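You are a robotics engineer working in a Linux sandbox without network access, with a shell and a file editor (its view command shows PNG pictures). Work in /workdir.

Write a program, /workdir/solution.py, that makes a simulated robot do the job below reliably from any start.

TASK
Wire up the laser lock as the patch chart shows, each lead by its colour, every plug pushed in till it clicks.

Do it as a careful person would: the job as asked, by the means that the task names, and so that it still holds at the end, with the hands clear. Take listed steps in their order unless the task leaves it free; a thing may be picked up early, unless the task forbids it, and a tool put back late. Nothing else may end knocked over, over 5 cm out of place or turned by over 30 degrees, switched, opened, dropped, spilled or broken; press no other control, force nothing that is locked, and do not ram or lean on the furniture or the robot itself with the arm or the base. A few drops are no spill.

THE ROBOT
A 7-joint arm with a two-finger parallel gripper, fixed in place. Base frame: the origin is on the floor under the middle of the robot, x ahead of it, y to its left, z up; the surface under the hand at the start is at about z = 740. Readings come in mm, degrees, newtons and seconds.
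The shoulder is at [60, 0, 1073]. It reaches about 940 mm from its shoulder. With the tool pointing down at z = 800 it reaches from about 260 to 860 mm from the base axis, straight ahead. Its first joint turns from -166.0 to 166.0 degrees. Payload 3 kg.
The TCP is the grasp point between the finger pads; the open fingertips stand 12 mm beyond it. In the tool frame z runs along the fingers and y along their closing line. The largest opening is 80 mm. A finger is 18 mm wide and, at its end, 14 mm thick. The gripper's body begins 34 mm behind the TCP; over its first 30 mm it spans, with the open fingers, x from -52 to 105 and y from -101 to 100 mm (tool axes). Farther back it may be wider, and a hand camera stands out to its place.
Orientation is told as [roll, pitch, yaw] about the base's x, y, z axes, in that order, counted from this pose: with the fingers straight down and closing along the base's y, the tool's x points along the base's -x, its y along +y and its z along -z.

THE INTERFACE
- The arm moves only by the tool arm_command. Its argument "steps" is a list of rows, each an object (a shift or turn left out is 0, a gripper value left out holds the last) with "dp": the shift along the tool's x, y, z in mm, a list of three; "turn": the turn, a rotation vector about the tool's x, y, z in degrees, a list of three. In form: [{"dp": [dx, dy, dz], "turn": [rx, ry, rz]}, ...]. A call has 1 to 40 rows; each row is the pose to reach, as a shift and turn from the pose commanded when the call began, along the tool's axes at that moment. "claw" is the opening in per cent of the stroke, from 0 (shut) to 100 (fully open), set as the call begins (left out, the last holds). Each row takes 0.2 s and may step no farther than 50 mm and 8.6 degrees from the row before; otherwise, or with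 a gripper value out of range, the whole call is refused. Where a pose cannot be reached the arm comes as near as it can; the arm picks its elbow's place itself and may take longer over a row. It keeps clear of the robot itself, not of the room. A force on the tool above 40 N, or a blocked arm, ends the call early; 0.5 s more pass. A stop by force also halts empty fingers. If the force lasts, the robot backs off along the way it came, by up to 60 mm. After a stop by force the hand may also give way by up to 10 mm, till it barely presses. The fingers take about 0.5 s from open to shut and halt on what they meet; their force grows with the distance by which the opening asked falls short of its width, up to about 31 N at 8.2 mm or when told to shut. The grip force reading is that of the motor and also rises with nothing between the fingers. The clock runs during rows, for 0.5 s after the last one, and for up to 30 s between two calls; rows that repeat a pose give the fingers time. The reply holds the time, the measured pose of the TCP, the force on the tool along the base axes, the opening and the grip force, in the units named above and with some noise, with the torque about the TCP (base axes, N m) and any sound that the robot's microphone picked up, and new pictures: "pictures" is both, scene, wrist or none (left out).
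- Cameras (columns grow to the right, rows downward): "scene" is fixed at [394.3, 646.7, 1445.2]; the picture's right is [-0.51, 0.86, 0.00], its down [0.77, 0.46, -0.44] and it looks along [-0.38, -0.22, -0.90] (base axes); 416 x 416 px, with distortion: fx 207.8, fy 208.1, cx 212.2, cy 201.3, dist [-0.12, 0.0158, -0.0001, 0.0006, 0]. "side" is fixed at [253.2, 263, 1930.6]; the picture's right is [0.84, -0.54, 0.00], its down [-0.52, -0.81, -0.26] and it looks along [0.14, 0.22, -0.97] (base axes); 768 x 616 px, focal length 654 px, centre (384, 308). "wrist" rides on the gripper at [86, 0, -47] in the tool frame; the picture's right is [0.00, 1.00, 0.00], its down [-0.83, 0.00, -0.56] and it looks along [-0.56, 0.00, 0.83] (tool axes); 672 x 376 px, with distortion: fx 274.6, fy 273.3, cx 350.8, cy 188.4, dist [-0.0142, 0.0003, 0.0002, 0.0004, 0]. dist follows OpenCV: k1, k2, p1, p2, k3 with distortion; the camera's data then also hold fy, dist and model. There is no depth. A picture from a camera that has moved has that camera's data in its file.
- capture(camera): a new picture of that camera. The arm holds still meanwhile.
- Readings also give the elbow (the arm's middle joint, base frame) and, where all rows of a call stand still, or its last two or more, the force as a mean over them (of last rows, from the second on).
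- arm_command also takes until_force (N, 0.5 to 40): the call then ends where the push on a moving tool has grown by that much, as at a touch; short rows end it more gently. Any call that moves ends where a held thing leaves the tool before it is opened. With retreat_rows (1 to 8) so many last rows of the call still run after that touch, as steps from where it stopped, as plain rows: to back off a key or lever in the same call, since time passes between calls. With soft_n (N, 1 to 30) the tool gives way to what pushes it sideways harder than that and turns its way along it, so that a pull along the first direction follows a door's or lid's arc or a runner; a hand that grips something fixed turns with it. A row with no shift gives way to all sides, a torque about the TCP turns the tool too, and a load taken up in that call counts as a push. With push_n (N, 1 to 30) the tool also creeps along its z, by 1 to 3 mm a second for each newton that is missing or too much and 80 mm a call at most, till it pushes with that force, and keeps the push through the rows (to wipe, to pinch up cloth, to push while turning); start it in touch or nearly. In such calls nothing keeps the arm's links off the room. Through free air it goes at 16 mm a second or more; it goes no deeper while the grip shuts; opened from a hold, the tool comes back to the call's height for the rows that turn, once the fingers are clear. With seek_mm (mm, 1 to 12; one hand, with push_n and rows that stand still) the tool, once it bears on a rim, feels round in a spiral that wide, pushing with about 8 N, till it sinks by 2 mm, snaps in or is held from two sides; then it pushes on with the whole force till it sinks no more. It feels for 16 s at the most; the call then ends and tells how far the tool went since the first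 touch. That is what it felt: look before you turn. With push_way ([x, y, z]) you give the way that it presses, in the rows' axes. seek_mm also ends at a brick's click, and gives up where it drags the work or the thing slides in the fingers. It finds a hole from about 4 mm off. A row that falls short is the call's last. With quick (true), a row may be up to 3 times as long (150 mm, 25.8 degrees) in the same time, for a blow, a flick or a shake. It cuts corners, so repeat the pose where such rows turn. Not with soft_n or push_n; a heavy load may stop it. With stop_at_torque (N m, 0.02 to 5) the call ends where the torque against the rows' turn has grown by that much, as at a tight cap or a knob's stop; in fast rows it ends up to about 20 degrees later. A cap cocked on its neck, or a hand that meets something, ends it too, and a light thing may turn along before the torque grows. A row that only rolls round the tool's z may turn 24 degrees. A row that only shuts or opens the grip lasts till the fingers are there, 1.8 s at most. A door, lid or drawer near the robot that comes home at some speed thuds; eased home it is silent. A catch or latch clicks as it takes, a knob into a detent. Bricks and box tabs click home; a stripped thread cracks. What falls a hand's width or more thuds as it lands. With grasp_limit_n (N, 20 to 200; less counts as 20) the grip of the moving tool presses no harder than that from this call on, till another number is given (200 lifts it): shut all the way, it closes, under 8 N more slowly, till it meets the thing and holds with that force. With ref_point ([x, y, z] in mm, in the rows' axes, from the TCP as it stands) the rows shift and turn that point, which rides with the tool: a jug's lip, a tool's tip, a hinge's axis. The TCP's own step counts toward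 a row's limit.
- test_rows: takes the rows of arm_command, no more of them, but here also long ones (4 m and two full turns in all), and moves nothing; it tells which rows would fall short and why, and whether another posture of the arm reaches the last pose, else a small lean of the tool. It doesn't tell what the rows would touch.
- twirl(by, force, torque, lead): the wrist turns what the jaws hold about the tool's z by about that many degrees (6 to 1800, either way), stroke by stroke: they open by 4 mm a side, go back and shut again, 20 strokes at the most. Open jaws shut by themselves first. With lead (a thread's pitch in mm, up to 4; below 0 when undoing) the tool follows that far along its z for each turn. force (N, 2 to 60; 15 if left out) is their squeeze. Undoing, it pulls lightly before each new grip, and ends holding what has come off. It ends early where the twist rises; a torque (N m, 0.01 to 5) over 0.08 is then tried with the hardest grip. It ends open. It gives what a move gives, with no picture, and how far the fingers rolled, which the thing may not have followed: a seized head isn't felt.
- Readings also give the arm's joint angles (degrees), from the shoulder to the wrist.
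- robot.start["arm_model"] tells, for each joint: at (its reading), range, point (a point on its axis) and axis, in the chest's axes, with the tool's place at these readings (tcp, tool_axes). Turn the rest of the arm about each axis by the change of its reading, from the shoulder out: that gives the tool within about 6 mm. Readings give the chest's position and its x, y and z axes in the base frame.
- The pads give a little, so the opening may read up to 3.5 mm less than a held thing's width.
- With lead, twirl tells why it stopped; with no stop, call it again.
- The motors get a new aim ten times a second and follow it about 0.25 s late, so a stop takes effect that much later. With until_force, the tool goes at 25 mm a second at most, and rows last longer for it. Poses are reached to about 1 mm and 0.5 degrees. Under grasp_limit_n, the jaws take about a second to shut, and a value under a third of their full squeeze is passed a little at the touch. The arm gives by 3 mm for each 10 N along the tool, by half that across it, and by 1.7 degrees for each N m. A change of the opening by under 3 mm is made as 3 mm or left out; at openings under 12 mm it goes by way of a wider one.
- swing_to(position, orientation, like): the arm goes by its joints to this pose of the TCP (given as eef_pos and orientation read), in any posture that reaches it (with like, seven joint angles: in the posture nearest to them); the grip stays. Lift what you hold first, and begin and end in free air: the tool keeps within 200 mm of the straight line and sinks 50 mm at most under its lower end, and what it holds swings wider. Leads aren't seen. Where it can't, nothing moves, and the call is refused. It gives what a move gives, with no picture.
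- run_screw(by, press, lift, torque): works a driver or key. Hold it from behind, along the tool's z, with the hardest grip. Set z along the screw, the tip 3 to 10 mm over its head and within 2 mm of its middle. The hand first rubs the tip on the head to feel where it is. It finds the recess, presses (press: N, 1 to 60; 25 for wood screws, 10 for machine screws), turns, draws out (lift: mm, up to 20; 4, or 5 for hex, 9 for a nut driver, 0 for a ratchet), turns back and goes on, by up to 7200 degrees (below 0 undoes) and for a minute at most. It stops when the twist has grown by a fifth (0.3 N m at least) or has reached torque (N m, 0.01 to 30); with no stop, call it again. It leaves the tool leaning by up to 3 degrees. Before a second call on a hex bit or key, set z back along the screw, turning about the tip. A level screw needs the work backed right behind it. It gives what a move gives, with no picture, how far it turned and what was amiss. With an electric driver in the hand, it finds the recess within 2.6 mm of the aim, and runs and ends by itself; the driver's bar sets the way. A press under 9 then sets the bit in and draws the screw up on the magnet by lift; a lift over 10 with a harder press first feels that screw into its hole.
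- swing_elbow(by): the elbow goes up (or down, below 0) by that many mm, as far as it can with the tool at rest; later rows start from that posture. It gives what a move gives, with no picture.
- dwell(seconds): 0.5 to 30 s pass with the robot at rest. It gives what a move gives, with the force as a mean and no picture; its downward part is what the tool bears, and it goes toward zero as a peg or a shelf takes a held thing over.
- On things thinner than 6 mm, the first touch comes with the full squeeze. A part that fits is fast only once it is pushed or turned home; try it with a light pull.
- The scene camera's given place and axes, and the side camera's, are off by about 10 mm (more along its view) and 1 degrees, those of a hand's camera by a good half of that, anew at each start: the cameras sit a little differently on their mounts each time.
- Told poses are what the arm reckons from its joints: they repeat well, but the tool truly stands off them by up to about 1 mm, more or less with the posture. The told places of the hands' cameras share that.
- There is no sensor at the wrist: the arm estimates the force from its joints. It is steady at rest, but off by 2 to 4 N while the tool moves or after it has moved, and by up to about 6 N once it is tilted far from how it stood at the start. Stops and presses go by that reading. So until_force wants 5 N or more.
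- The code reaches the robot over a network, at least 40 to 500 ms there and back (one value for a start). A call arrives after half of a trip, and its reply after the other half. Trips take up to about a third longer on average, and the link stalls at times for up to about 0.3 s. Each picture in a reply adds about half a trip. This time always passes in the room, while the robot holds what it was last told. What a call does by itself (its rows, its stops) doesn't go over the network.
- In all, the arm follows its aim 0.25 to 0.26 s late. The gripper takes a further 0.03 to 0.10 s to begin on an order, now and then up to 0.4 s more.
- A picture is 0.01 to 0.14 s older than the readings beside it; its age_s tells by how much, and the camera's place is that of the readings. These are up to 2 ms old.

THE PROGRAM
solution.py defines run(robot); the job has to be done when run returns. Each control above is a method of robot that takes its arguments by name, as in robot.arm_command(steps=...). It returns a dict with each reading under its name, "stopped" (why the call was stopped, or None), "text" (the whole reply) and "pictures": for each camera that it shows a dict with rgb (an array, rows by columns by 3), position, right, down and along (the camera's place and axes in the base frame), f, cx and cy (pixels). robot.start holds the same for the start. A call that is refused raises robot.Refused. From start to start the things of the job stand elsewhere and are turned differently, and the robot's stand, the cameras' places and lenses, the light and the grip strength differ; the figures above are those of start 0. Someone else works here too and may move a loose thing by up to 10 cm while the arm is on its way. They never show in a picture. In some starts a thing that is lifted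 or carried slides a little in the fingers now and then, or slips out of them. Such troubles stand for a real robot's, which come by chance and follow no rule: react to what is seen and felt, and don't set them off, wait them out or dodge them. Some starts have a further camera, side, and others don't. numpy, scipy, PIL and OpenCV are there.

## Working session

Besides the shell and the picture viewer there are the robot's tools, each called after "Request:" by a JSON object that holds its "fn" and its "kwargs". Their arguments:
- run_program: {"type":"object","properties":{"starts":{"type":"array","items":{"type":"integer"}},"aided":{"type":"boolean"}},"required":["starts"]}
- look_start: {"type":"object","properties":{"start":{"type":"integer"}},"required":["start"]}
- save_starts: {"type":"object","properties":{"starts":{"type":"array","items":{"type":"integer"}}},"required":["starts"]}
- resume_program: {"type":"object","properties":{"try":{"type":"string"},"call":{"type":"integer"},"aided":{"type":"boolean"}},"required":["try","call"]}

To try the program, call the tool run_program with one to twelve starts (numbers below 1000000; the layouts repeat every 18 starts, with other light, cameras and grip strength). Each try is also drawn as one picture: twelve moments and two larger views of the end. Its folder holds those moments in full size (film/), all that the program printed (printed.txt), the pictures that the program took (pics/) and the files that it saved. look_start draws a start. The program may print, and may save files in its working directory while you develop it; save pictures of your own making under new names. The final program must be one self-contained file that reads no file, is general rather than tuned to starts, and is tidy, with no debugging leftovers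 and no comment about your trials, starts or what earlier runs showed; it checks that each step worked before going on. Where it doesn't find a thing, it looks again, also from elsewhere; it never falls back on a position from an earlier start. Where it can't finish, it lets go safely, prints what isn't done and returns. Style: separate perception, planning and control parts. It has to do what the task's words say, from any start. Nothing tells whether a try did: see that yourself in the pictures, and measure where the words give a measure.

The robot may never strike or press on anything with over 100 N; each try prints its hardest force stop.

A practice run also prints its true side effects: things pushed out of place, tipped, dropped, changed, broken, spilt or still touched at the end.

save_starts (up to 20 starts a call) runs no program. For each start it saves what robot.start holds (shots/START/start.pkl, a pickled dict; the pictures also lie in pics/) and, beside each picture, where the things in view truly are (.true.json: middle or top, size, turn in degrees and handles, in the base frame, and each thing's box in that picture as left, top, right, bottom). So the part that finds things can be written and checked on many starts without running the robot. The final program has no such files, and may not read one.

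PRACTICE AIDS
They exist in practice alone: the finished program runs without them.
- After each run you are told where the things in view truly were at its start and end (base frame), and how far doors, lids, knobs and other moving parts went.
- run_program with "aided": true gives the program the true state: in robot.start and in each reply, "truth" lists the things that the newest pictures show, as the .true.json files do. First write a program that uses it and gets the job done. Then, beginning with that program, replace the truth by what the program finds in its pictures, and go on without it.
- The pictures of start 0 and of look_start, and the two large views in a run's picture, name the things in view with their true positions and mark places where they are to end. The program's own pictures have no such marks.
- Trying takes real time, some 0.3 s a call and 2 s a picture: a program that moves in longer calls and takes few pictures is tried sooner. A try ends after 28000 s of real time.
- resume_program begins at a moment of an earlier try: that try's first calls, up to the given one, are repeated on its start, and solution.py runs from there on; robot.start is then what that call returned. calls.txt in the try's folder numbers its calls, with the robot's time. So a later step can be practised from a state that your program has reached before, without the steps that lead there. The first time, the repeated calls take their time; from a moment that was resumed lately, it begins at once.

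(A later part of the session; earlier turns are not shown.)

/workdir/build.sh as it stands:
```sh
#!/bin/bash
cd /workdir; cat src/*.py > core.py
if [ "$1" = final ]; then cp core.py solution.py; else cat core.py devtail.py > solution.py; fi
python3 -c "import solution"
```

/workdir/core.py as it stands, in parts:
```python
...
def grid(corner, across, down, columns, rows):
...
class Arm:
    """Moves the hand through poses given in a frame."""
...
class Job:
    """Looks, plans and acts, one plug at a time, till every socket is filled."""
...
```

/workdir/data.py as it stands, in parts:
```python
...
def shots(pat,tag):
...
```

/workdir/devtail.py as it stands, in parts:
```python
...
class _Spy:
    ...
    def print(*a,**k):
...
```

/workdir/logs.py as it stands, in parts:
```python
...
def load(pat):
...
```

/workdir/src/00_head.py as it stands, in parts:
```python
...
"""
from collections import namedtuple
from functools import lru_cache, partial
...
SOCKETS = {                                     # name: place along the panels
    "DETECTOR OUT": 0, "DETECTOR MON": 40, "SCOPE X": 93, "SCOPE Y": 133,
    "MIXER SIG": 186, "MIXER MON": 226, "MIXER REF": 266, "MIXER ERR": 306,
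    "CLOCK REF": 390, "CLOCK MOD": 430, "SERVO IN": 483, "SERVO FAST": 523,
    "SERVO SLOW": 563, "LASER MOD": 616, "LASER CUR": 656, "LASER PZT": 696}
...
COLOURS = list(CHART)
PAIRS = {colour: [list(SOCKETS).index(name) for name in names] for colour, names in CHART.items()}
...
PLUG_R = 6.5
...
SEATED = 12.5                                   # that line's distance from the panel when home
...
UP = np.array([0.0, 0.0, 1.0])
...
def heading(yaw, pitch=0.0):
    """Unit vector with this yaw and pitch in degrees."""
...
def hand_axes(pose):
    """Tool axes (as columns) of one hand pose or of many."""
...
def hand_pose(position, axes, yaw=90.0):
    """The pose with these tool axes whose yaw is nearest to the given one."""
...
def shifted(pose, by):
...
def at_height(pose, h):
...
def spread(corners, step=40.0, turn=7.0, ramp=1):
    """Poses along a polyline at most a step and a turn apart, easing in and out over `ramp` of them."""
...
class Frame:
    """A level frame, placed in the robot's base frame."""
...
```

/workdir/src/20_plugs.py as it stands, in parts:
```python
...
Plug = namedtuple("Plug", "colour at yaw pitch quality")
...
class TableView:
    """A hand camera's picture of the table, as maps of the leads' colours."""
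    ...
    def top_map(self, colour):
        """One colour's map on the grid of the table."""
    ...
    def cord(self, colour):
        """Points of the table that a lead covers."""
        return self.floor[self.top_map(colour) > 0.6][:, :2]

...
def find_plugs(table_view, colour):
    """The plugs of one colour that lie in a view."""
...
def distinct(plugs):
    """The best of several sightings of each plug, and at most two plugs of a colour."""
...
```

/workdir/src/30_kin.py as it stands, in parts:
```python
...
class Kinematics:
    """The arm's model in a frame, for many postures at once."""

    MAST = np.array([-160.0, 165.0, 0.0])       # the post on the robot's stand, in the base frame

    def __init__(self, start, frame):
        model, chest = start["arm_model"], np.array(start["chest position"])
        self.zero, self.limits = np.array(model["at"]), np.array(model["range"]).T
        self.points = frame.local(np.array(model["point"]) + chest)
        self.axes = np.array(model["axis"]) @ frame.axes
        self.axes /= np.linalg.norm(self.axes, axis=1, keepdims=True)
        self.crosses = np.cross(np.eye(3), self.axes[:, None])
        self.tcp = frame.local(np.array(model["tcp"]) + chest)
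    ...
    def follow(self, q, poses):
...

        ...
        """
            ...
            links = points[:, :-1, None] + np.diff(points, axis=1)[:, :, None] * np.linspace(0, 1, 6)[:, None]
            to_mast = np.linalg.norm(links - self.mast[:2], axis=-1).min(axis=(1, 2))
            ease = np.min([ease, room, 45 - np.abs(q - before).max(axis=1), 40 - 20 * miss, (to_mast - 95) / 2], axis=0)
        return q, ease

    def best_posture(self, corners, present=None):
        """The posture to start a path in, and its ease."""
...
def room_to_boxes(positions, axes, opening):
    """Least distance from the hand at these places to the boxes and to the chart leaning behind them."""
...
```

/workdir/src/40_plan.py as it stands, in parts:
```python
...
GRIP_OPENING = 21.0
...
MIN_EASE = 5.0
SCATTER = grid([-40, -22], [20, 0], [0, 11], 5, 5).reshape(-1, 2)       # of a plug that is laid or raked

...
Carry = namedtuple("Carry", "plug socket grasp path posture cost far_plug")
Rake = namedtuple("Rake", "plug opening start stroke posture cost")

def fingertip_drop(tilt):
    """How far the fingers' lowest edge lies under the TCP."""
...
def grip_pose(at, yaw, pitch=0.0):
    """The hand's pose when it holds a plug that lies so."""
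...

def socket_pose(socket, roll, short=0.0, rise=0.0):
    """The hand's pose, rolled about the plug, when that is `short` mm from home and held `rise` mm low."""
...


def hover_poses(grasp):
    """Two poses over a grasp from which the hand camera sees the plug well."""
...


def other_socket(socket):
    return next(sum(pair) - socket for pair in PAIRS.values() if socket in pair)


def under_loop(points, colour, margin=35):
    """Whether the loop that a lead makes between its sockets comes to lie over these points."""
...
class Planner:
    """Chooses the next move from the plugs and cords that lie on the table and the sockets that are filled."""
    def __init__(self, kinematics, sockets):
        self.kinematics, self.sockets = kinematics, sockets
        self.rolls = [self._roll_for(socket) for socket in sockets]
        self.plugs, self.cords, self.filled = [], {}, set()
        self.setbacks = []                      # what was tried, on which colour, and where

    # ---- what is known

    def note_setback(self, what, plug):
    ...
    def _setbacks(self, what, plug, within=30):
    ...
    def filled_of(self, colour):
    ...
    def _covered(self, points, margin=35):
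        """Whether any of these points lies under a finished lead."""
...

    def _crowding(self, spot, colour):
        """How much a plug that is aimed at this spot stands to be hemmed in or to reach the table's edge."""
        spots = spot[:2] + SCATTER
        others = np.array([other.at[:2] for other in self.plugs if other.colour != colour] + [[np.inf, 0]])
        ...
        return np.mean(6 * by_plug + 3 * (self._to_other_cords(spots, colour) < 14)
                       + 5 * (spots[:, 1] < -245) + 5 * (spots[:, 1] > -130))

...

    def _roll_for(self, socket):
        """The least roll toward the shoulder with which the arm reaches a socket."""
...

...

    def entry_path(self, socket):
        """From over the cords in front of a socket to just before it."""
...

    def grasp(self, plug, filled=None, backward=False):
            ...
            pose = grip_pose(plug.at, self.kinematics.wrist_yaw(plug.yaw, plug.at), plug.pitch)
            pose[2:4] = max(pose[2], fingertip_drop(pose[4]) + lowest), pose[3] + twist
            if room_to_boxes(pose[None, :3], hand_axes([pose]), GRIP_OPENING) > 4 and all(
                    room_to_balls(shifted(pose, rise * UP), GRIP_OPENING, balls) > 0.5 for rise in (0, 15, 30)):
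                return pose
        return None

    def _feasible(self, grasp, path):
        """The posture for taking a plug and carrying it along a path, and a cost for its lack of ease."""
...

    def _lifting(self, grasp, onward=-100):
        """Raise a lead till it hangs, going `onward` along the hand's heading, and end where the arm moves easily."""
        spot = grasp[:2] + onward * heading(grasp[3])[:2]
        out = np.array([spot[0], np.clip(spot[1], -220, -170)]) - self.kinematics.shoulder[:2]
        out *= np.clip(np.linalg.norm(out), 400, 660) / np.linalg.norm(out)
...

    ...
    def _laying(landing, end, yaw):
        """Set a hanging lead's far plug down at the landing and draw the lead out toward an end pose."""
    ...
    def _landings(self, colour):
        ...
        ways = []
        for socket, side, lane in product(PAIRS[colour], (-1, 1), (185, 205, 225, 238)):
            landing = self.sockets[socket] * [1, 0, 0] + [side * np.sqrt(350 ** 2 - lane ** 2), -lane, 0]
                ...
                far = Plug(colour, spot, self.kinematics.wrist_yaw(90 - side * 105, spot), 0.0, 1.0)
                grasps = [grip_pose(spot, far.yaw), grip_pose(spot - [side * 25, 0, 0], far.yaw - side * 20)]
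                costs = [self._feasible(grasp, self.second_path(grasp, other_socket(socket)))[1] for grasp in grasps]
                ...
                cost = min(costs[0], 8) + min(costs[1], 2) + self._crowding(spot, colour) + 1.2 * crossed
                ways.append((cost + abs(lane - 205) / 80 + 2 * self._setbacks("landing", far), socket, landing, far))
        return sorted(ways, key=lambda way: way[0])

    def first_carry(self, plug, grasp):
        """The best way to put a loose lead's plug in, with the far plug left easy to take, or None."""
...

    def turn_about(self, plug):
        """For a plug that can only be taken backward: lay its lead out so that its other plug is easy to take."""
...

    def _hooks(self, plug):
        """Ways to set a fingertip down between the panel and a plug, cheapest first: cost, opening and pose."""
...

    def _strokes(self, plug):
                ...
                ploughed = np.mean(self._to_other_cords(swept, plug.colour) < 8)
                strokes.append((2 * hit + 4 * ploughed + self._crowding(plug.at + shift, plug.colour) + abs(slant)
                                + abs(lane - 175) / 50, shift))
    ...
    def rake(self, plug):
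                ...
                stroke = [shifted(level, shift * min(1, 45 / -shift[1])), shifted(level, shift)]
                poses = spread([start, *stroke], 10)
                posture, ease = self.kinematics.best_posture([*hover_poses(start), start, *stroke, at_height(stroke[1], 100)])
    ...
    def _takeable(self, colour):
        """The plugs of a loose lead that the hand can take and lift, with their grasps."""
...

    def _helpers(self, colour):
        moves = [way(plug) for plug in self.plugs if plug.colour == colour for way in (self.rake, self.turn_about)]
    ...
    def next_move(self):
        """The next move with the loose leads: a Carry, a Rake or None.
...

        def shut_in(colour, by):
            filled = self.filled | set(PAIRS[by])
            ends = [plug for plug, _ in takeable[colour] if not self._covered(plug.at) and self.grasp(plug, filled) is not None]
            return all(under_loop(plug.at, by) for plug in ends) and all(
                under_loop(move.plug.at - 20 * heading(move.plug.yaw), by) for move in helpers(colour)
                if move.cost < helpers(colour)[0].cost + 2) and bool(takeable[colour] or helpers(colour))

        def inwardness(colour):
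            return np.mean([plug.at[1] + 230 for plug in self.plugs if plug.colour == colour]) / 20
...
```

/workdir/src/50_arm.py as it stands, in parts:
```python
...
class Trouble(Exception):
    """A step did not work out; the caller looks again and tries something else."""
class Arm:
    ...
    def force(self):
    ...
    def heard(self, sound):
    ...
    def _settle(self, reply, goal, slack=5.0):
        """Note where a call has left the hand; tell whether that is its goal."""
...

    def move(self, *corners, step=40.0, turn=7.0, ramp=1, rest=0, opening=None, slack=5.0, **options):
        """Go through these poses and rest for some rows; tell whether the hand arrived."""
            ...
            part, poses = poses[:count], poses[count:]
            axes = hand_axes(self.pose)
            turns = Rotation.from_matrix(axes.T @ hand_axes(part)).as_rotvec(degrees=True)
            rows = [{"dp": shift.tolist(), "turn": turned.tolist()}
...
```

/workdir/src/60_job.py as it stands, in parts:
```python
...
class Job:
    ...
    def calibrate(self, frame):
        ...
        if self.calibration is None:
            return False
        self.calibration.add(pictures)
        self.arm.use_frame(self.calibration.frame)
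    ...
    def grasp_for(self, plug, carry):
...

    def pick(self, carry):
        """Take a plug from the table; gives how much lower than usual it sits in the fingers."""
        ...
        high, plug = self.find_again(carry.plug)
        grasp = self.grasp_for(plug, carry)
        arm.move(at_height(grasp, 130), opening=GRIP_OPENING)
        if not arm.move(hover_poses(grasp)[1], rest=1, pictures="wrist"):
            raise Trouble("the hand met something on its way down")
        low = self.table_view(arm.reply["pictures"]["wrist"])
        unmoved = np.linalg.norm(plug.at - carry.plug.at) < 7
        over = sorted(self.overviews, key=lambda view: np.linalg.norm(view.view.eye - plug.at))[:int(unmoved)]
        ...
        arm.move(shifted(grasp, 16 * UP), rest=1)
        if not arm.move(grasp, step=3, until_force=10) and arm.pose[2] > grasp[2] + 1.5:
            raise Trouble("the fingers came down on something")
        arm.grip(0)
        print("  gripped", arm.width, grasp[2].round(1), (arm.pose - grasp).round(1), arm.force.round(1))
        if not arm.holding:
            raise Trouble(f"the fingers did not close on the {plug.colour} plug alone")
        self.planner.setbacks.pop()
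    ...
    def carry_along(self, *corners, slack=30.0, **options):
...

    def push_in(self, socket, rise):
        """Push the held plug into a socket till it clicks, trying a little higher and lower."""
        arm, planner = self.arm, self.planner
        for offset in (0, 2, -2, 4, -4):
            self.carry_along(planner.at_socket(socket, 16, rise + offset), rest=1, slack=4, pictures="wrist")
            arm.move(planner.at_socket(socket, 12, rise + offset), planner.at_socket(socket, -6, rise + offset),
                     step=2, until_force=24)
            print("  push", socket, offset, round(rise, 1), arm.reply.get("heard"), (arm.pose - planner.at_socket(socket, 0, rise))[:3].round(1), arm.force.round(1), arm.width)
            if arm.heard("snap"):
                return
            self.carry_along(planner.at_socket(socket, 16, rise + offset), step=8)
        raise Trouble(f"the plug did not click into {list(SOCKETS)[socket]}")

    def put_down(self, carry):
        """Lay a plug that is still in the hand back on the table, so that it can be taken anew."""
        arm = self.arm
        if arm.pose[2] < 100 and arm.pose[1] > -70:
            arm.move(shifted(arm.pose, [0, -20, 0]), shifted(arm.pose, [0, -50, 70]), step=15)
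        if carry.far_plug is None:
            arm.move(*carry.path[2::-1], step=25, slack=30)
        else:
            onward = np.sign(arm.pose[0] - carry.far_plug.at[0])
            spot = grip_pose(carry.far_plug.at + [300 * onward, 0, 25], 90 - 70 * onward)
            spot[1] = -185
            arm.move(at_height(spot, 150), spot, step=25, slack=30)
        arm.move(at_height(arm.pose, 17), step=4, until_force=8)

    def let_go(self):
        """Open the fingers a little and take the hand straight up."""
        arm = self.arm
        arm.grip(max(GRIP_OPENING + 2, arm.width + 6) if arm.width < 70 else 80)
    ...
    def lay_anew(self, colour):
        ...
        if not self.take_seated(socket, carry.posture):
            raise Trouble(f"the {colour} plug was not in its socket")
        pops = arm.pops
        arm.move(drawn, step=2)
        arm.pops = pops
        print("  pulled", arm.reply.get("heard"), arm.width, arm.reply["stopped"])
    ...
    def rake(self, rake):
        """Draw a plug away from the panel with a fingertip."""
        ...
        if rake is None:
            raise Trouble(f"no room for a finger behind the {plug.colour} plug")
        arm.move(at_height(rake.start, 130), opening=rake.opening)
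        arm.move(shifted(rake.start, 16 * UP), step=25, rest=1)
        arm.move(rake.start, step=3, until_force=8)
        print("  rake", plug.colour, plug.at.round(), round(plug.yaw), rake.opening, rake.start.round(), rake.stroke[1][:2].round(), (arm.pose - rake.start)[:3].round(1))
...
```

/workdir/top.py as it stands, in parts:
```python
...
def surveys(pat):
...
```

View /workdir/v/a.png

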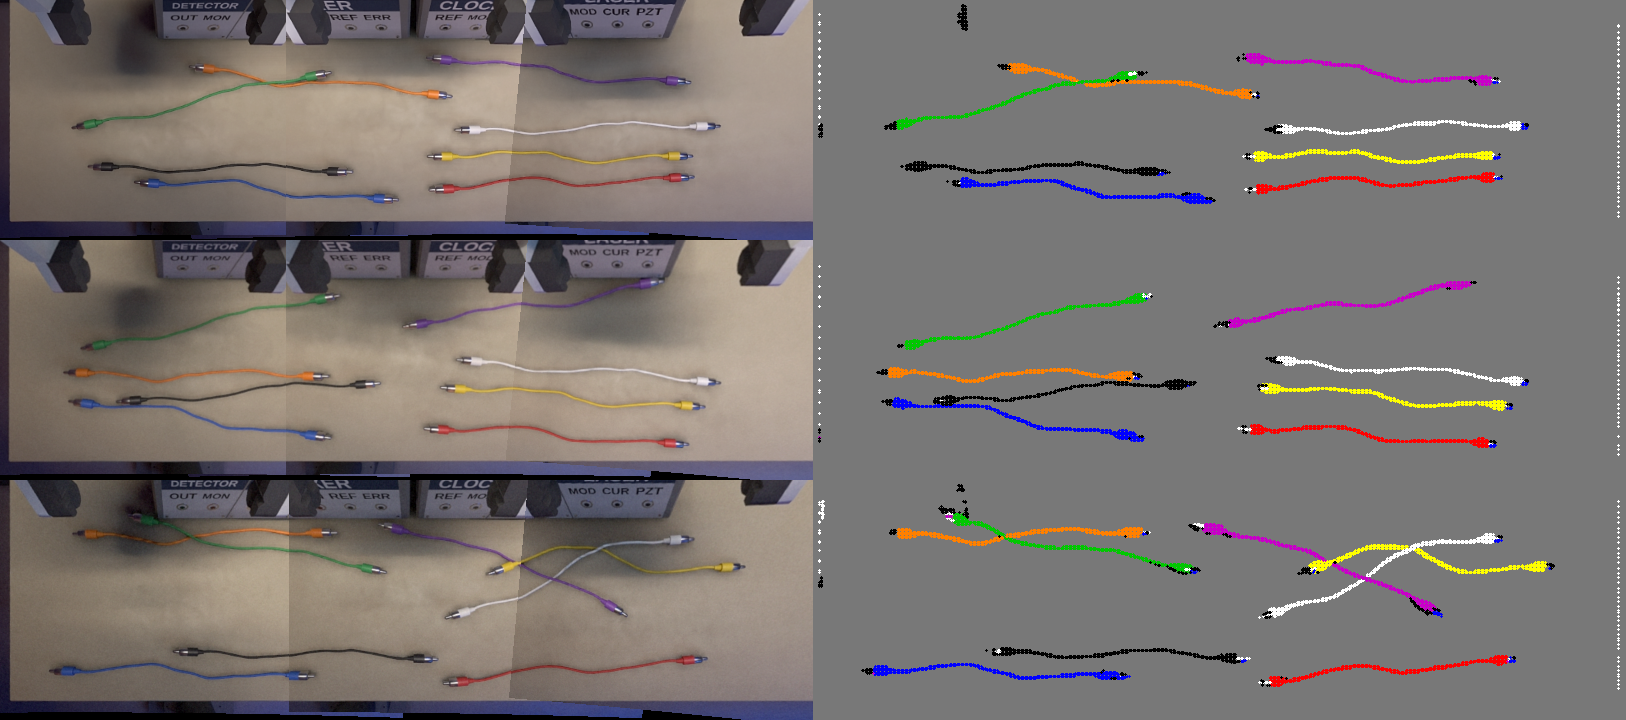

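```bash
cd /workdir; cp -r src src_014; python3 - <<'E'
import re
def edit(path, *pairs):
    s=open(path).read()
    for old,new in pairs:
        if isinstance(old,tuple):
            a=s.index(old[0]); b=s.index(old[1],a); s=s[:a]+new+s[b:]
        else:
            assert s.count(old)==1,(path,old,s.count(old)); s=s.replace(old,new)
    open(path,'w').write(s)
open('ed.py','w').write('''def edit(path, *pairs):
    s=open(path).read()
    for old,new in pairs:
        if isinstance(old,tuple):
            a=s.index(old[0]); b=s.index(old[1],a) if old[1] else len(s); s=s[:a]+new+s[b:]
        else:
            assert s.count(old)==1,(path,old,s.count(old)); s=s.replace(old,new)
    open(path,'w').write(s)
''')
edit('src/00_head.py',('from collections import','import re\nfrom collections import'))
edit('src/20_plugs.py',('''        """Points of the table that a lead covers."""
        return self.floor[self.top_map(colour) > 0.6][:, :2]''','''        """Points of the table that a lead covers, without the specks that the plugs' metal mirrors."""
        _, labels, stats, _ = cv2.connectedComponentsWithStats((self.top_map(colour) > 0.5).astype(np.uint8))
        long = np.hypot(stats[:, cv2.CC_STAT_WIDTH], stats[:, cv2.CC_STAT_HEIGHT]) > 42 / self.CELL
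        return self.floor[long[labels] & (labels > 0)][:, :2]'''))
edit('src/30_kin.py',
('''    MAST = np.array([-160.0, 165.0, 0.0])       # the post on the robot's stand, in the base frame
''','''    MAST = np.array([-160.0, 165.0, 0.0])       # the post on the robot's stand, in the base frame
    BERTHS = np.array([[130] * 6, [132] * 6, np.linspace(138, 92, 6), [92] * 6])    # from it, along each link
'''),
("to_mast = np.linalg.norm(links - self.mast[:2], axis=-1).min(axis=(1, 2))","to_mast = (np.linalg.norm(links - self.mast[:2], axis=-1) - self.BERTHS).min(axis=(1, 2))"),
("40 - 20 * miss, (to_mast - 95) / 2]","40 - 20 * miss, to_mast / 2]"))

edit('src/40_plan.py',
("SCATTER = grid([-40, -22], [20, 0], [0, 11], 5, 5).reshape(-1, 2)       # of a plug that is laid or raked",
 "RAKE_SCATTER = grid([-40, -22], [20, 0], [0, 11], 5, 5).reshape(-1, 2)  # where a plug ends, about its aim\nLAY_SCATTER = grid([-30, -56], [15, 0], [0, 12], 5, 8).reshape(-1, 2)"),
(('def socket_pose','def hover_poses'),'''def socket_pose(socket, lean, roll, short=0.0, rise=0.0):
    """The hand's pose, rolled about the plug, when that is `short` mm from home and held `rise` mm low."""
    pose = grip_pose(np.array([0, -SEATED - short, 0.6 + rise]), 90.0) + [0, 0, 0, 0, lean, 0]
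    turn = Rotation.from_euler("y", roll, degrees=True).as_matrix()
    return hand_pose(socket + turn @ pose[:3], turn @ hand_axes(pose))


'''),
('''        self.rolls = [self._roll_for(socket) for socket in sockets]
''','''        leans, self.rolls = zip(*map(self._attitude, sockets))
        self.leans = {colour: max(leans[socket] for socket in pair) for colour, pair in PAIRS.items()}
'''),
('''        self.setbacks = []                      # what was tried, on which colour, and where
''','''        self.setbacks = []                      # what was tried, on which colour, and where
        self.barred = []                        # a path's first pose, and a pose that the arm can't reach from there
'''),
('''    def _crowding(self, spot, colour):''','''    def _crowding(self, spot, colour, scatter=LAY_SCATTER):'''),
("spots = spot[:2] + SCATTER","spots = spot[:2] + scatter"),
("+ 5 * (spots[:, 1] < -245) + 5 * (spots[:, 1] > -130))","+ 8 * (spots[:, 1] < -242) + 5 * (spots[:, 1] > -125))"),
(('    def _roll_for','    def entry_path'),'''    def _attitude(self, socket):
        """The least further tilt, and roll toward the shoulder, with which the arm reaches a socket."""
        attitudes = np.array([[0, 0], [2, 3], [4, 6], [6, 8], [7, 10]]) * [1, np.sign(self.kinematics.shoulder[0] - socket[0])]
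        eases = [self.kinematics.best_posture([socket_pose(socket, *attitude, short) for short in (40, -8)])[1]
                 for attitude in attitudes]
        return attitudes[np.argmax(np.minimum(eases, 12))]

    def at_socket(self, socket, short=0.0, rise=0.0):
        return socket_pose(self.sockets[socket], self.leans[colour_of(socket)], self.rolls[socket], short, rise)

'''),
('''def other_socket(socket):
    return next(sum(pair) - socket for pair in PAIRS.values() if socket in pair)
''','''def colour_of(socket):
    return next(colour for colour, pair in PAIRS.items() if socket in pair)


def other_socket(socket):
    return sum(PAIRS[colour_of(socket)]) - socket
'''),
('''            pose[2:4] = max(pose[2], fingertip_drop(pose[4]) + lowest), pose[3] + twist
''','''            pose[3:5] += twist, self.leans[plug.colour]
            pose[2] = max(pose[2], fingertip_drop(pose[4]) + lowest)
'''),
(('    def _feasible','    def _lifting'),'''    def _feasible(self, start, path, opening=13, room=2.5):
        """The posture for coming down to a start and going on along a path, and a cost for its lack of ease."""
        poses = spread([start, *path], 20)
        barred = any(np.linalg.norm(first[:3] - start[:3]) < 20 and (np.abs(poses - pose) < 35).all(axis=1).any()
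                     for first, pose in self.barred)
        if barred or room_to_boxes(poses[:, :3], hand_axes(poses), opening) < room:
            return None, np.inf
        posture, ease = self.kinematics.best_posture([*hover_poses(start), start, *path])
        return (posture, max(0, 15 - ease) / 8) if ease > MIN_EASE else (None, np.inf)

'''),
("np.clip(spot[1], -220, -170)","np.clip(spot[1], -205, -170)"),
("(185, 205, 225, 238)","(160, 175, 190, 205)"),
("abs(lane - 205) / 80","abs(lane - 182) / 80"),
("grasps = [grip_pose(spot, far.yaw), grip_pose(spot - [side * 25, 0, 0], far.yaw - side * 20)]","grasps = [grip_pose(spot + [0, -10, 0], far.yaw), grip_pose(spot + [-side * 20, -35, 0], far.yaw - side * 15)]"),
(('    def turn_about','    def _hooks'),'''    def lay_downs(self, plug, grasp, backward=False):
        """Ways to lay a lead out in the open, cheapest first.

        They leave the held plug easy to take, or the other one if it is held backward.
        """
        ways = []
        for u, lane, onward in product(range(-130, 830, 70), (150, 170, 190), (1,) if backward else (-1, 1)):
            far, near = np.array([[u, -lane, PLUG_R], [u + 320 * onward, -lane - 10, PLUG_R]])
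            if -160 < near[0] < 850:
                costs = [self._crowding(far, plug.colour), self._crowding(near, plug.colour, RAKE_SCATTER)]
                ways.append((np.dot(costs, [1, 0.3] if backward else [0.3, 1]), far, near, onward))
        for cost, far, near, onward in sorted(ways, key=lambda way: way[0])[:30]:
            yaw = 180.0 if backward else 90.0 - 90 * onward
            end = grip_pose(near + 4 * UP, yaw) + [0, 0, 0, 0, self.leans[plug.colour], 0]
            path = self._lifting(grasp, 100 if backward else -100) + self._laying(far - [30 * onward, 0, 0], end, yaw)
            path.append(shifted(end, 15 * UP))
            posture, strain = self._feasible(grasp, path + [end])
            again = grip_pose(far, 190) if backward else end
            if posture is not None and self._feasible(again, self._lifting(again))[0] is not None:
                yield Carry(plug, None, grasp, path, posture, cost + strain, Plug(plug.colour, far, 90.0 + 90 * onward, 0.0, 1.0))

    def turn_about(self, plug):
        """For a plug that can only be taken backward: lay its lead out so that its other plug is easy to take."""
        grasp = self.grasp(plug, backward=True)
        if grasp is None or self._setbacks("grasp", plug) > 1 or self._setbacks("turn", plug, np.inf) > 2 \\
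                or self._feasible(grasp, self._lifting(grasp, 100))[0] is None:
            return None
        carry = next(self.lay_downs(plug, grasp, backward=True), None)
        return carry and carry._replace(cost=3 + carry.cost + 5 * self._covered(plug.at))

'''),
("self._crowding(plug.at + shift, plug.colour) + abs(slant)","self._crowding(plug.at + shift, plug.colour, RAKE_SCATTER) + abs(slant)"),
(('                poses = spread([start, *stroke], 10)','        return None\n\n    # ---- the order'),'''                posture, strain = self._feasible(start, stroke + [at_height(stroke[1], 100)], opening, -0.5)
                if posture is not None:
                    return Rake(plug, opening, start, stroke, posture,
                                cost + stroke_cost + strain + 2 * self._setbacks("rake", plug))
'''),
(('        def shut_in','        def inwardness'),'''        def shut_in(colour, by):
            """Whether a loop takes a way to a lead that has no other plug ready to be taken."""
            free = [plug for plug in self.plugs if plug.colour == colour and not self._covered(plug.at, 10)]
            return any(under_loop(plug.at - 10 * heading(plug.yaw), by, 45) for plug in free) and not any(
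                not self._covered(plug.at) and not under_loop(plug.at, by)
                and self.grasp(plug, self.filled | set(PAIRS[by])) is not None for plug, _ in takeable[colour])

'''))

edit('src/50_arm.py',
('''    def move(self, *corners,''','''    def _rows(self, poses):
        axes = hand_axes(self.pose)
        turns = Rotation.from_matrix(axes.T @ hand_axes(poses)).as_rotvec(degrees=True)
        return [{"dp": shift.tolist(), "turn": turn.tolist()} for shift, turn in zip((poses[:, :3] - self.pose[:3]) @ axes, turns)]

    def shortfall(self, *corners):
        """The first pose along this path that the arm would fall short of, or None; nothing moves."""
        poses = np.vstack([spread(leg, 200, 50) for leg in zip([self.pose, *corners], corners)])[:40]
        short = re.search(r"short: row (\\d+)", self.robot.test_rows(steps=self._rows(poses))["text"])
        return short and poses[int(short[1]) - 1]

    def move(self, *corners,'''),
(('            axes = hand_axes(self.pose)\n            turns','                return False\n        return True'),'''            if not self._settle(self.robot.arm_command(steps=self._rows(part), **options), part[-1], slack):
'''))

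edit('src/60_job.py',
('''    def pick(self, carry):''','''    def reaches(self, start, *path):
        """Ask the arm whether it gets to a start and along a path from there, and remember where it doesn't."""
        short = self.arm.shortfall(start, *path)
        if short is not None:
            print("  barred", short.round())
            self.planner.barred.append((start, short))
        return short is None

    def pick(self, carry):'''),
('''        grasp = self.grasp_for(plug, carry)
        arm.move(at_height(grasp, 130), opening=GRIP_OPENING)
''','''        grasp = self.grasp_for(plug, carry)
        if not self.reaches(grasp, *carry.path):
            self.planner.setbacks.pop()
            raise Trouble(f"the arm would not get through with the {plug.colour} plug")
        arm.move(at_height(grasp, 130), opening=GRIP_OPENING)
'''),
('''        if not arm.move(grasp, step=3, until_force=10) and arm.pose[2] > grasp[2] + 1.5:
            raise Trouble("the fingers came down on something")''','''        arm.move(grasp, step=3, until_force=10)
        if arm.pose[2] > grasp[2] + 1.5 or np.linalg.norm(arm.pose[:2] - grasp[:2]) > 3:
            raise Trouble(f"the fingers did not get down to the {plug.colour} plug")'''),
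('''        if not arm.holding:
            raise Trouble(f"the fingers did not close''','''        if not arm.holding or arm.width < 10.6:
            raise Trouble(f"the fingers did not close'''),
(('    def push_in','    def let_go'),'''    def push_in(self, socket, rise):
        """Push the held plug into a socket till it clicks, trying round about if it has shifted in the fingers."""
        arm = self.arm
        for aside, higher, beyond in ((0, 0, 7), (0, 2.2, 10), (0, 4.5, 10), (0, -2.2, 12), (2.5, 1, 12), (-2.5, 1, 12)):
            before, near, home = (shifted(self.planner.at_socket(socket, short, 1.3 * rise + higher), [aside, 0, 0])
                                  for short in (16, 12, -beyond))
            self.carry_along(before, rest=1, slack=4, pictures="wrist")
            arm.move(near, home, step=2, until_force=24)
            print("  push", socket, higher + aside / 10 or 0, round(rise, 1), arm.reply.get("heard"), (arm.pose - self.planner.at_socket(socket, 0, rise))[:3].round(1), arm.force.round(1), arm.width)
            if arm.heard("snap"):
                return
            self.carry_along(shifted(before, [0, -5, 0]), step=8)
        raise Trouble(f"the plug did not click into {list(SOCKETS)[socket]}")

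    def put_down(self, carry):
        """Lay a plug that is still in the hand back on the table, so that it can be taken anew."""
        arm = self.arm
        if arm.pose[2] < 100 and arm.pose[1] > -70:
            arm.move(shifted(arm.pose, [0, -20, 0]), shifted(arm.pose, [0, -50, 70]), step=15)
        if carry.far_plug is None:
            here = np.argmin([np.linalg.norm(pose[:3] - arm.pose[:3]) for pose in carry.path])
            arm.move(*carry.path[here::-1], step=25, slack=30)
        else:
            ways = islice(self.planner.lay_downs(carry.plug, arm.pose), 6)
            path = next((way.path for way in ways if arm.shortfall(*way.path) is None), carry.path[1::-1])
            arm.move(*path[:3], step=25, ramp=6, rest=6, slack=30)
            arm.move(*path[2:] or path, step=18, slack=30)
        arm.move(at_height(arm.pose, 19), step=4, until_force=8)

'''),
('''            raise Trouble(f"the {colour} plug was not in its socket")
''','''            raise Trouble(f"the {colour} plug was not in its socket")
        if not self.reaches(drawn, *carry.path):
            raise Trouble(f"the arm would not get through with the {colour} plug")
'''),
('''            raise Trouble(f"no room for a finger behind the {plug.colour} plug")
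''','''            raise Trouble(f"no room for a finger behind the {plug.colour} plug")
        if not self.reaches(rake.start, *rake.stroke):
            raise Trouble(f"the arm would not get behind the {plug.colour} plug")
'''))
E
./build.sh; cat > t13.py <<'E'
# planner dry run on the first survey of logged runs
from top import *
import time,glob
for d in [d for pat in sys.argv[1:] for d in sorted(glob.glob(f'runs/{pat}*'))]:
    st=d[5:]; L=load(st); c=[e[2] for e in L if e[0]=='note' and e[1]=='cal']
    if not c: continue
    o,y,m,S=c[0]
    P=Planner(Kinematics(L[0][1],Frame(o,y)),S); V=[TableView(v,v.hand,v.opening,[]) for v in (shots(st,'survey') if st<'013' else surveys(st)[0][0][0])]
    P.plugs=distinct([p for v in V for c in COLOURS for p in find_plugs(v,c)]); P.cords={c:KDTree(np.vstack([v.cord(c) for v in V])) for c in COLOURS}
    out=[];t=time.time()
    for _ in range(18):
        m=P.next_move()
        if m is None: break
        if isinstance(m,Rake):
            out.append(f'rake {m.plug.colour}{m.plug.at[:2].round().astype(int).tolist()} o{m.opening} c{m.cost:.0f}'); sh=m.stroke[1][:3]-m.start[:3]; sh[2]=0; P.note_setback('rake',m.plug)
            P.plugs=[p if p is not m.plug else p._replace(at=p.at+sh,yaw=p.yaw-25*np.sign(heading(p.yaw)[0])) for p in P.plugs]
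        elif m.socket is None:
            P.note_setback('turn',m.plug)
            out.append(f'turn {m.plug.colour}@{m.far_plug.at[:2]}'); P.plugs=[p for p in P.plugs if p.colour!=m.plug.colour]+[m.far_plug,m.far_plug._replace(at=m.far_plug.at+[330,0,0],yaw=0)]
        else:
            out.append(f'{m.plug.colour}>{m.socket}@{m.far_plug.at[0]:.0f},{m.far_plug.at[1]:.0f} c{m.cost:.1f}'); P.filled|=set(PAIRS[m.plug.colour]); P.plugs=[p for p in P.plugs if p.colour!=m.plug.colour]; P.cords[m.plug.colour]=KDTree(np.zeros((0,2)))
    print(st,len(P.filled),round(time.time()-t,1),{k:int(v) for k,v in P.leans.items() if v},[int(r) for r in P.rolls if r],'; '.join(out))
E
python3 t13.py 014 010
```

```text
014_start144 16 10.0 {} [] green>5@490,-175 c4.2; rake orange[32, -42] o0 c1; red>4@-87,-160 c4.5; orange>14@392,-175 c4.5; yellow>1@321,-145 c3.2; rake purple[744, -62] o0 c1; blue>7@570,-175 c0.4; black>12@290,-160 c1.4; white>8@117,-160 c0.1; purple>9@703,-160 c0.1
014_start145 10 19.0 {} [] turn yellow@[ 150. -170.]; rake yellow[150, -170] o0 c2; rake yellow[480, -170] o0 c2; turn yellow@[ 150. -170.]; turn yellow@[ 150. -170.]; rake yellow[150, -170] o0 c4; rake yellow[480, -170] o0 c4; yellow>2@374,-145 c9.5; rake green[193, -47] o0 c6; turn green@[ 150. -170.]; green>5@-55,-145 c1.8; rake orange[-20, -55] o0 c2; red>4@459,-160 c4.2; rake white[617, -130] o0 c0; orange>14@392,-175 c1.0; rake purple[711, -58] o0 c1; black>15@423,-160 c0.1; turn blue@[ -60. -170.]
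014_start146 16 13.5 {} [] red>4@450,-175 c5.0; yellow>2@366,-160 c3.9; green>5@490,-175 c1.5; rake purple[353, -66] o0 c1; blue>7@570,-175 c1.7; black>15@432,-175 c1.2; white>6@539,-160 c0.1; purple>9@703,-160 c0.1; orange>14@383,-160 c1.4
014_start147 16 13.9 {'black': 7} [-10] rake green[174, -90] o0 c6; turn green@[  10. -150.]; green>5@-47,-160 c1.5; rake orange[75, -25] o78 c3; red>4@459,-160 c2.3; yellow>2@-161,-190 c2.8; rake white[647, -51] o0 c1; black>15@432,-175 c0.6; orange>14@392,-175 c1.2; purple>9@157,-160 c1.7; blue>7@579,-160 c0.1; white>8@117,-160 c0.1
014_start148 16 15.4 {} [] rake yellow[823, -71] o0 c1; yellow>1@313,-160 c5.6; rake orange[-139, -22] o0 c0; red>4@-87,-160 c2.5; rake green[289, -74] o0 c5; turn green@[ 290. -170.]; green>5@-55,-145 c2.8; white>6@539,-160 c0.1; blue>7@570,-175 c0.1; purple>9@703,-160 c0.1; black>15@423,-160 c0.6; orange>14@383,-160 c0.1
010_start112 16 14.4 {} [] rake yellow[823, -73] o0 c1; yellow>2@-161,-190 c5.9; rake orange[-140, -23] o0 c0; red>4@-87,-160 c2.4; rake green[288, -76] o0 c4; turn green@[ 290. -170.]; green>5@-55,-145 c2.5; white>6@539,-160 c0.1; blue>7@570,-175 c0.1; purple>9@703,-160 c0.1; black>15@423,-160 c0.7; orange>14@383,-160 c0.1
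010_start116 16 13.2 {} [] rake green[35, -88] o0 c6; red>4@-68,-190 c6.0; green>5@-47,-160 c2.4; white>8@126,-175 c2.6; black>12@836,-160 c0.1; rake yellow[812, -15] o0 c0; purple>9@703,-160 c0.1; blue>10@219,-175 c0.2; orange>14@383,-160 c0.1; turn yellow@[-130. -170.]; yellow>2@-161,-190 c2.4
010_start120 16 10.0 {} [] yellow>1@321,-145 c4.7; rake black[-90, -84] o0 c1; black>15@432,-175 c1.2; rake green[-136, 7] o78 c1; green>5@490,-175 c1.6; rake orange[-26, -24] o78 c3; orange>14@383,-160 c0.3; red>4@459,-160 c4.2; rake purple[751, -75] o0 c0; rake white[463, -58] o0 c0; turn blue@[ -60. -170.]; blue>7@579,-160 c0.1; white>8@117,-160 c0.1; purple>9@703,-160 c0.1
010_start122 10 26.7 {} [] rake yellow[837, -50] o0 c0; rake yellow[837, -160] o0 c1; turn yellow@[ 500. -150.]; rake yellow[500, -150] o0 c0; rake yellow[830, -150] o0 c2; turn yellow@[ 500. -150.]; rake yellow[500, -150] o0 c2; turn yellow@[ 500. -150.]; rake yellow[500, -150] o0 c4; yellow>1@313,-160 c15.0; rake green[-116, 19] o0 c3; red>4@-68,-190 c4.4; turn orange@[ 500. -170.]; green>3@-140,-160 c3.3; rake purple[308, -67] o0 c4; orange>11@796,-160 c0.1; rake white[397, -38] o0 c2; black>12@836,-160 c0.1
010_start124 16 13.8 {} [] yellow>2@366,-160 c4.7; green>5@499,-160 c1.3; red>4@459,-160 c2.5; rake purple[804, -68] o0 c1; purple>9@703,-160 c0.1; rake white[321, -71] o0 c1; black>15@432,-175 c0.6; rake orange[-55, -40] o78 c1; blue>7@570,-175 c0.1; white>8@117,-160 c0.1; orange>14@383,-160 c0.8
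010_start125 16 11.6 {} [] purple>13@343,-160 c2.0; rake orange[23, -46] o0 c1; red>4@-68,-190 c4.6; orange>11@796,-160 c0.1; rake yellow[727, -38] o0 c1; blue>7@579,-160 c2.1; black>12@836,-160 c0.1; turn yellow@[-130. -170.]; yellow>2@-161,-190 c2.4; rake green[-86, 15] o0 c3; white>8@117,-160 c0.1; green>5@-38,-175 c0.4
```

```bash
cd /workdir; python3 - <<'E'
from ed import edit
edit('src/30_kin.py',("[[130] * 6, [132] * 6, np.linspace(138, 92, 6), [92] * 6]","[[110] * 6, [115] * 6, np.linspace(132, 88, 6), [88] * 6]"))
edit('src/40_plan.py',
('"plug opening start stroke posture cost")','"plug opening start stroke posture cost roomy")'),
("cost + stroke_cost + strain + 2 * self._setbacks(\"rake\", plug))","cost + stroke_cost + strain + 2 * self._setbacks(\"rake\", plug), cost < 1.3)"),
(('    def _helpers',None),'''    def _rakes(self, colour):
        rakes = [self.rake(plug) for plug in self.plugs if plug.colour == colour]
        return [rake for rake in rakes if rake is not None]

    def _helper(self, colour, rakes):
        """The cheapest move that makes a lead easier to take, or None."""
        turns = [self.turn_about(plug) for plug in self.plugs if plug.colour == colour]
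        return min(rakes + [turn for turn in turns if turn is not None], key=lambda move: move.cost, default=None)

    def next_move(self):
        """The next move with the loose leads: a Carry, a Rake or None.

        The leads are taken from the table's edge inward, which clears the ground for the far plugs,
        except that none may be shut in under the loop of an earlier one.
        """
        loose = [colour for colour in COLOURS if not self.filled_of(colour) and any(p.colour == colour for p in self.plugs)]
        ends = {colour: [plug for plug in self.plugs if plug.colour == colour] for colour in loose}
        takeable, rakes = {colour: self._takeable(colour) for colour in loose}, lru_cache(self._rakes)
        helper = lru_cache(lambda colour: self._helper(colour, rakes(colour)))

        def shut_in(colour, by):
            """Whether a loop would cover a plug of a lead and leave it no other that is easy to get at."""
            def free(plug):
                return not self._covered(plug.at) and not under_loop(plug.at - 10 * heading(plug.yaw), by, 45)
            return (any(not self._covered(plug.at, 10) and not free(plug) for plug in ends[colour]
                        if under_loop(plug.at - 10 * heading(plug.yaw), by, 45))
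                    and not any(free(plug) and self.grasp(plug, self.filled | set(PAIRS[by])) is not None
                                for plug, _ in takeable[colour])
                    and not any(free(rake.plug) and rake.roomy for rake in rakes(colour)))

        victims = {by: [colour for colour in loose if colour != by and shut_in(colour, by)] for by in loose}
        order = sorted((np.mean([plug.at[1] + 230 for plug in ends[colour]]) / 20
                        + sum(12 if takeable[victim] else 4 for victim in victims[colour]), colour) for colour in loose)
        best, least = None, np.inf
        for rank, colour in order:
            if rank > least:
                break
            carries = [self.first_carry(plug, grasp) for plug, grasp in takeable[colour]]
            options = [(carry.cost + 2 * self._setbacks("grasp", carry.plug) + 3 * (1 - carry.plug.quality)
                        + 8 * self._covered(carry.plug.at), carry) for carry in carries if carry is not None]
            if all(self._covered(carry.plug.at) for _, carry in options) and helper(colour) is not None:
                options.append((4 + helper(colour).cost, helper(colour)))
            for cost, move in options:
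                if rank + cost < least:
                    best, least = move, rank + cost
        if isinstance(best, Carry) and best.socket is not None:
            rescues = [helper(colour) for colour in victims[best.plug.colour]]
            return min((move for move in rescues if move is not None), key=lambda move: move.cost, default=best)
        return best


'''))
edit('src/40_plan.py',('''            return (any(not self._covered(plug.at, 10) and not free(plug) for plug in ends[colour]
                        if under_loop(plug.at - 10 * heading(plug.yaw), by, 45))''','''            return (any(under_loop(plug.at - 10 * heading(plug.yaw), by, 45) and not self._covered(plug.at, 10)
                        for plug in ends[colour])'''))
E
./build.sh; python3 t13.py 014 010
```

```text
014_start144 16 25.5 {} [] blue>7@33,-160 c2.5; white>8@117,-160 c0.8; rake purple[744, -62] o0 c5; rake orange[32, -42] o0 c2; red>4@-78,-175 c3.5; purple>13@343,-160 c1.7; black>12@290,-160 c1.3; orange>11@250,-160 c1.3; yellow>1@313,-160 c2.8; green>3@406,-160 c0.8
014_start145 16 20.3 {} [] blue>10@210,-160 c1.3; white>8@126,-175 c0.1; rake orange[-20, -55] o0 c2; orange>11@250,-160 c2.3; rake purple[711, -58] o0 c3; purple>9@166,-175 c1.3; black>12@290,-160 c1.3; rake green[193, -47] o0 c5; red>4@-78,-175 c1.0; yellow>1@321,-145 c4.0; turn green@[ -60. -170.]; green>5@507,-145 c2.1
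014_start146 16 25.2 {} [] red>4@450,-175 c5.0; black>12@290,-160 c1.3; yellow>1@313,-160 c2.8; orange>14@392,-175 c1.4; rake purple[353, -66] o0 c1; blue>10@219,-175 c1.0; white>8@117,-160 c0.1; purple>9@703,-160 c0.1; green>3@406,-160 c0.8
014_start147 16 27.8 {'black': 7} [-10] yellow>2@-161,-190 c2.5; rake orange[430, -48] o0 c2; blue>7@579,-160 c0.5; rake green[174, -90] o0 c5; red>4@-68,-190 c1.7; turn green@[ 290. -170.]; green>5@-38,-175 c0.8; rake white[647, -51] o0 c1; white>6@539,-160 c0.5; orange>14@392,-175 c0.6; rake purple[732, -81] o0 c0; purple>13@343,-160 c0.1; black>15@432,-175 c0.3
014_start148 16 20.6 {} [] red>4@-87,-160 c0.6; rake green[-57, 2] o78 c4; blue>7@570,-175 c0.1; green>5@-47,-160 c1.3; purple>9@703,-160 c0.1; rake white[749, -30] o0 c2; white>6@539,-160 c0.1; black>15@423,-160 c0.6; rake yellow[823, -71] o0 c1; yellow>2@-161,-190 c1.3; rake orange[-139, -22] o0 c0; orange>14@383,-160 c0.1
010_start112 16 18.6 {} [] red>4@-87,-160 c0.5; rake green[-57, 0] o78 c4; blue>7@570,-175 c0.1; green>5@-47,-160 c1.3; purple>9@703,-160 c0.1; black>12@290,-160 c1.9; rake white[415, -141] o0 c1; white>8@117,-160 c0.1; rake yellow[823, -73] o0 c1; yellow>2@-161,-190 c1.3; rake orange[-140, -23] o0 c0; orange>14@383,-160 c0.1
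010_start116 16 19.6 {} [] purple>9@703,-160 c0.4; black>12@836,-160 c0.1; orange>11@796,-160 c0.4; rake green[35, -88] o0 c2; red>4@450,-175 c4.2; rake white[255, -111] o0 c2; blue>10@210,-160 c1.1; white>8@126,-175 c0.7; green>5@-38,-175 c0.3; rake yellow[812, -15] o0 c0; yellow>2@357,-175 c4.2
010_start120 16 21.2 {} [] yellow>1@321,-145 c4.6; red>4@467,-145 c3.9; rake black[-90, -84] o0 c1; black>15@423,-160 c1.1; turn blue@[ -60. -170.]; rake orange[329, -30] o0 c5; blue>7@579,-160 c0.1; rake purple[751, -75] o0 c0; purple>9@703,-160 c0.1; turn orange@[ -60. -170.]; orange>14@383,-160 c1.1; rake white[817, -29] o0 c1; white>8@117,-160 c0.1; rake green[-136, 7] o78 c1; green>5@499,-160 c1.3
010_start122 16 19.3 {} [] black>12@836,-160 c0.2; red>4@-68,-190 c2.5; rake white[397, -38] o0 c2; rake purple[308, -67] o0 c3; blue>10@756,-160 c1.3; white>8@116,-160 c0.1; purple>9@703,-160 c0.1; rake orange[-94, -77] o0 c0; orange>11@796,-160 c0.1; yellow>2@357,-175 c4.3; rake green[-116, 19] o0 c1; green>5@-38,-175 c0.4
010_start124 16 24.3 {} [] red>4@-95,-145 c3.3; rake white[321, -71] o0 c3; blue>10@219,-175 c1.0; white>6@539,-160 c0.9; black>12@290,-160 c1.5; yellow>1@313,-160 c2.6; rake green[-120, -69] o0 c0; green>3@406,-160 c0.9; rake purple[804, -68] o0 c1; purple>9@703,-160 c0.1; rake orange[-55, -40] o78 c1; orange>14@383,-160 c0.5
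010_start125 16 20.9 {} [] blue>7@42,-175 c2.2; purple>13@343,-160 c2.0; rake orange[23, -46] o0 c1; red>4@-68,-190 c2.5; orange>11@796,-160 c0.1; rake yellow[727, -38] o0 c1; black>12@836,-160 c0.1; yellow>2@357,-175 c4.2; rake green[-86, 15] o0 c3; white>8@117,-160 c0.1; green>5@-38,-175 c0.4
```

```bash
cd /workdir
./build.sh
```

```text
(no output)
```

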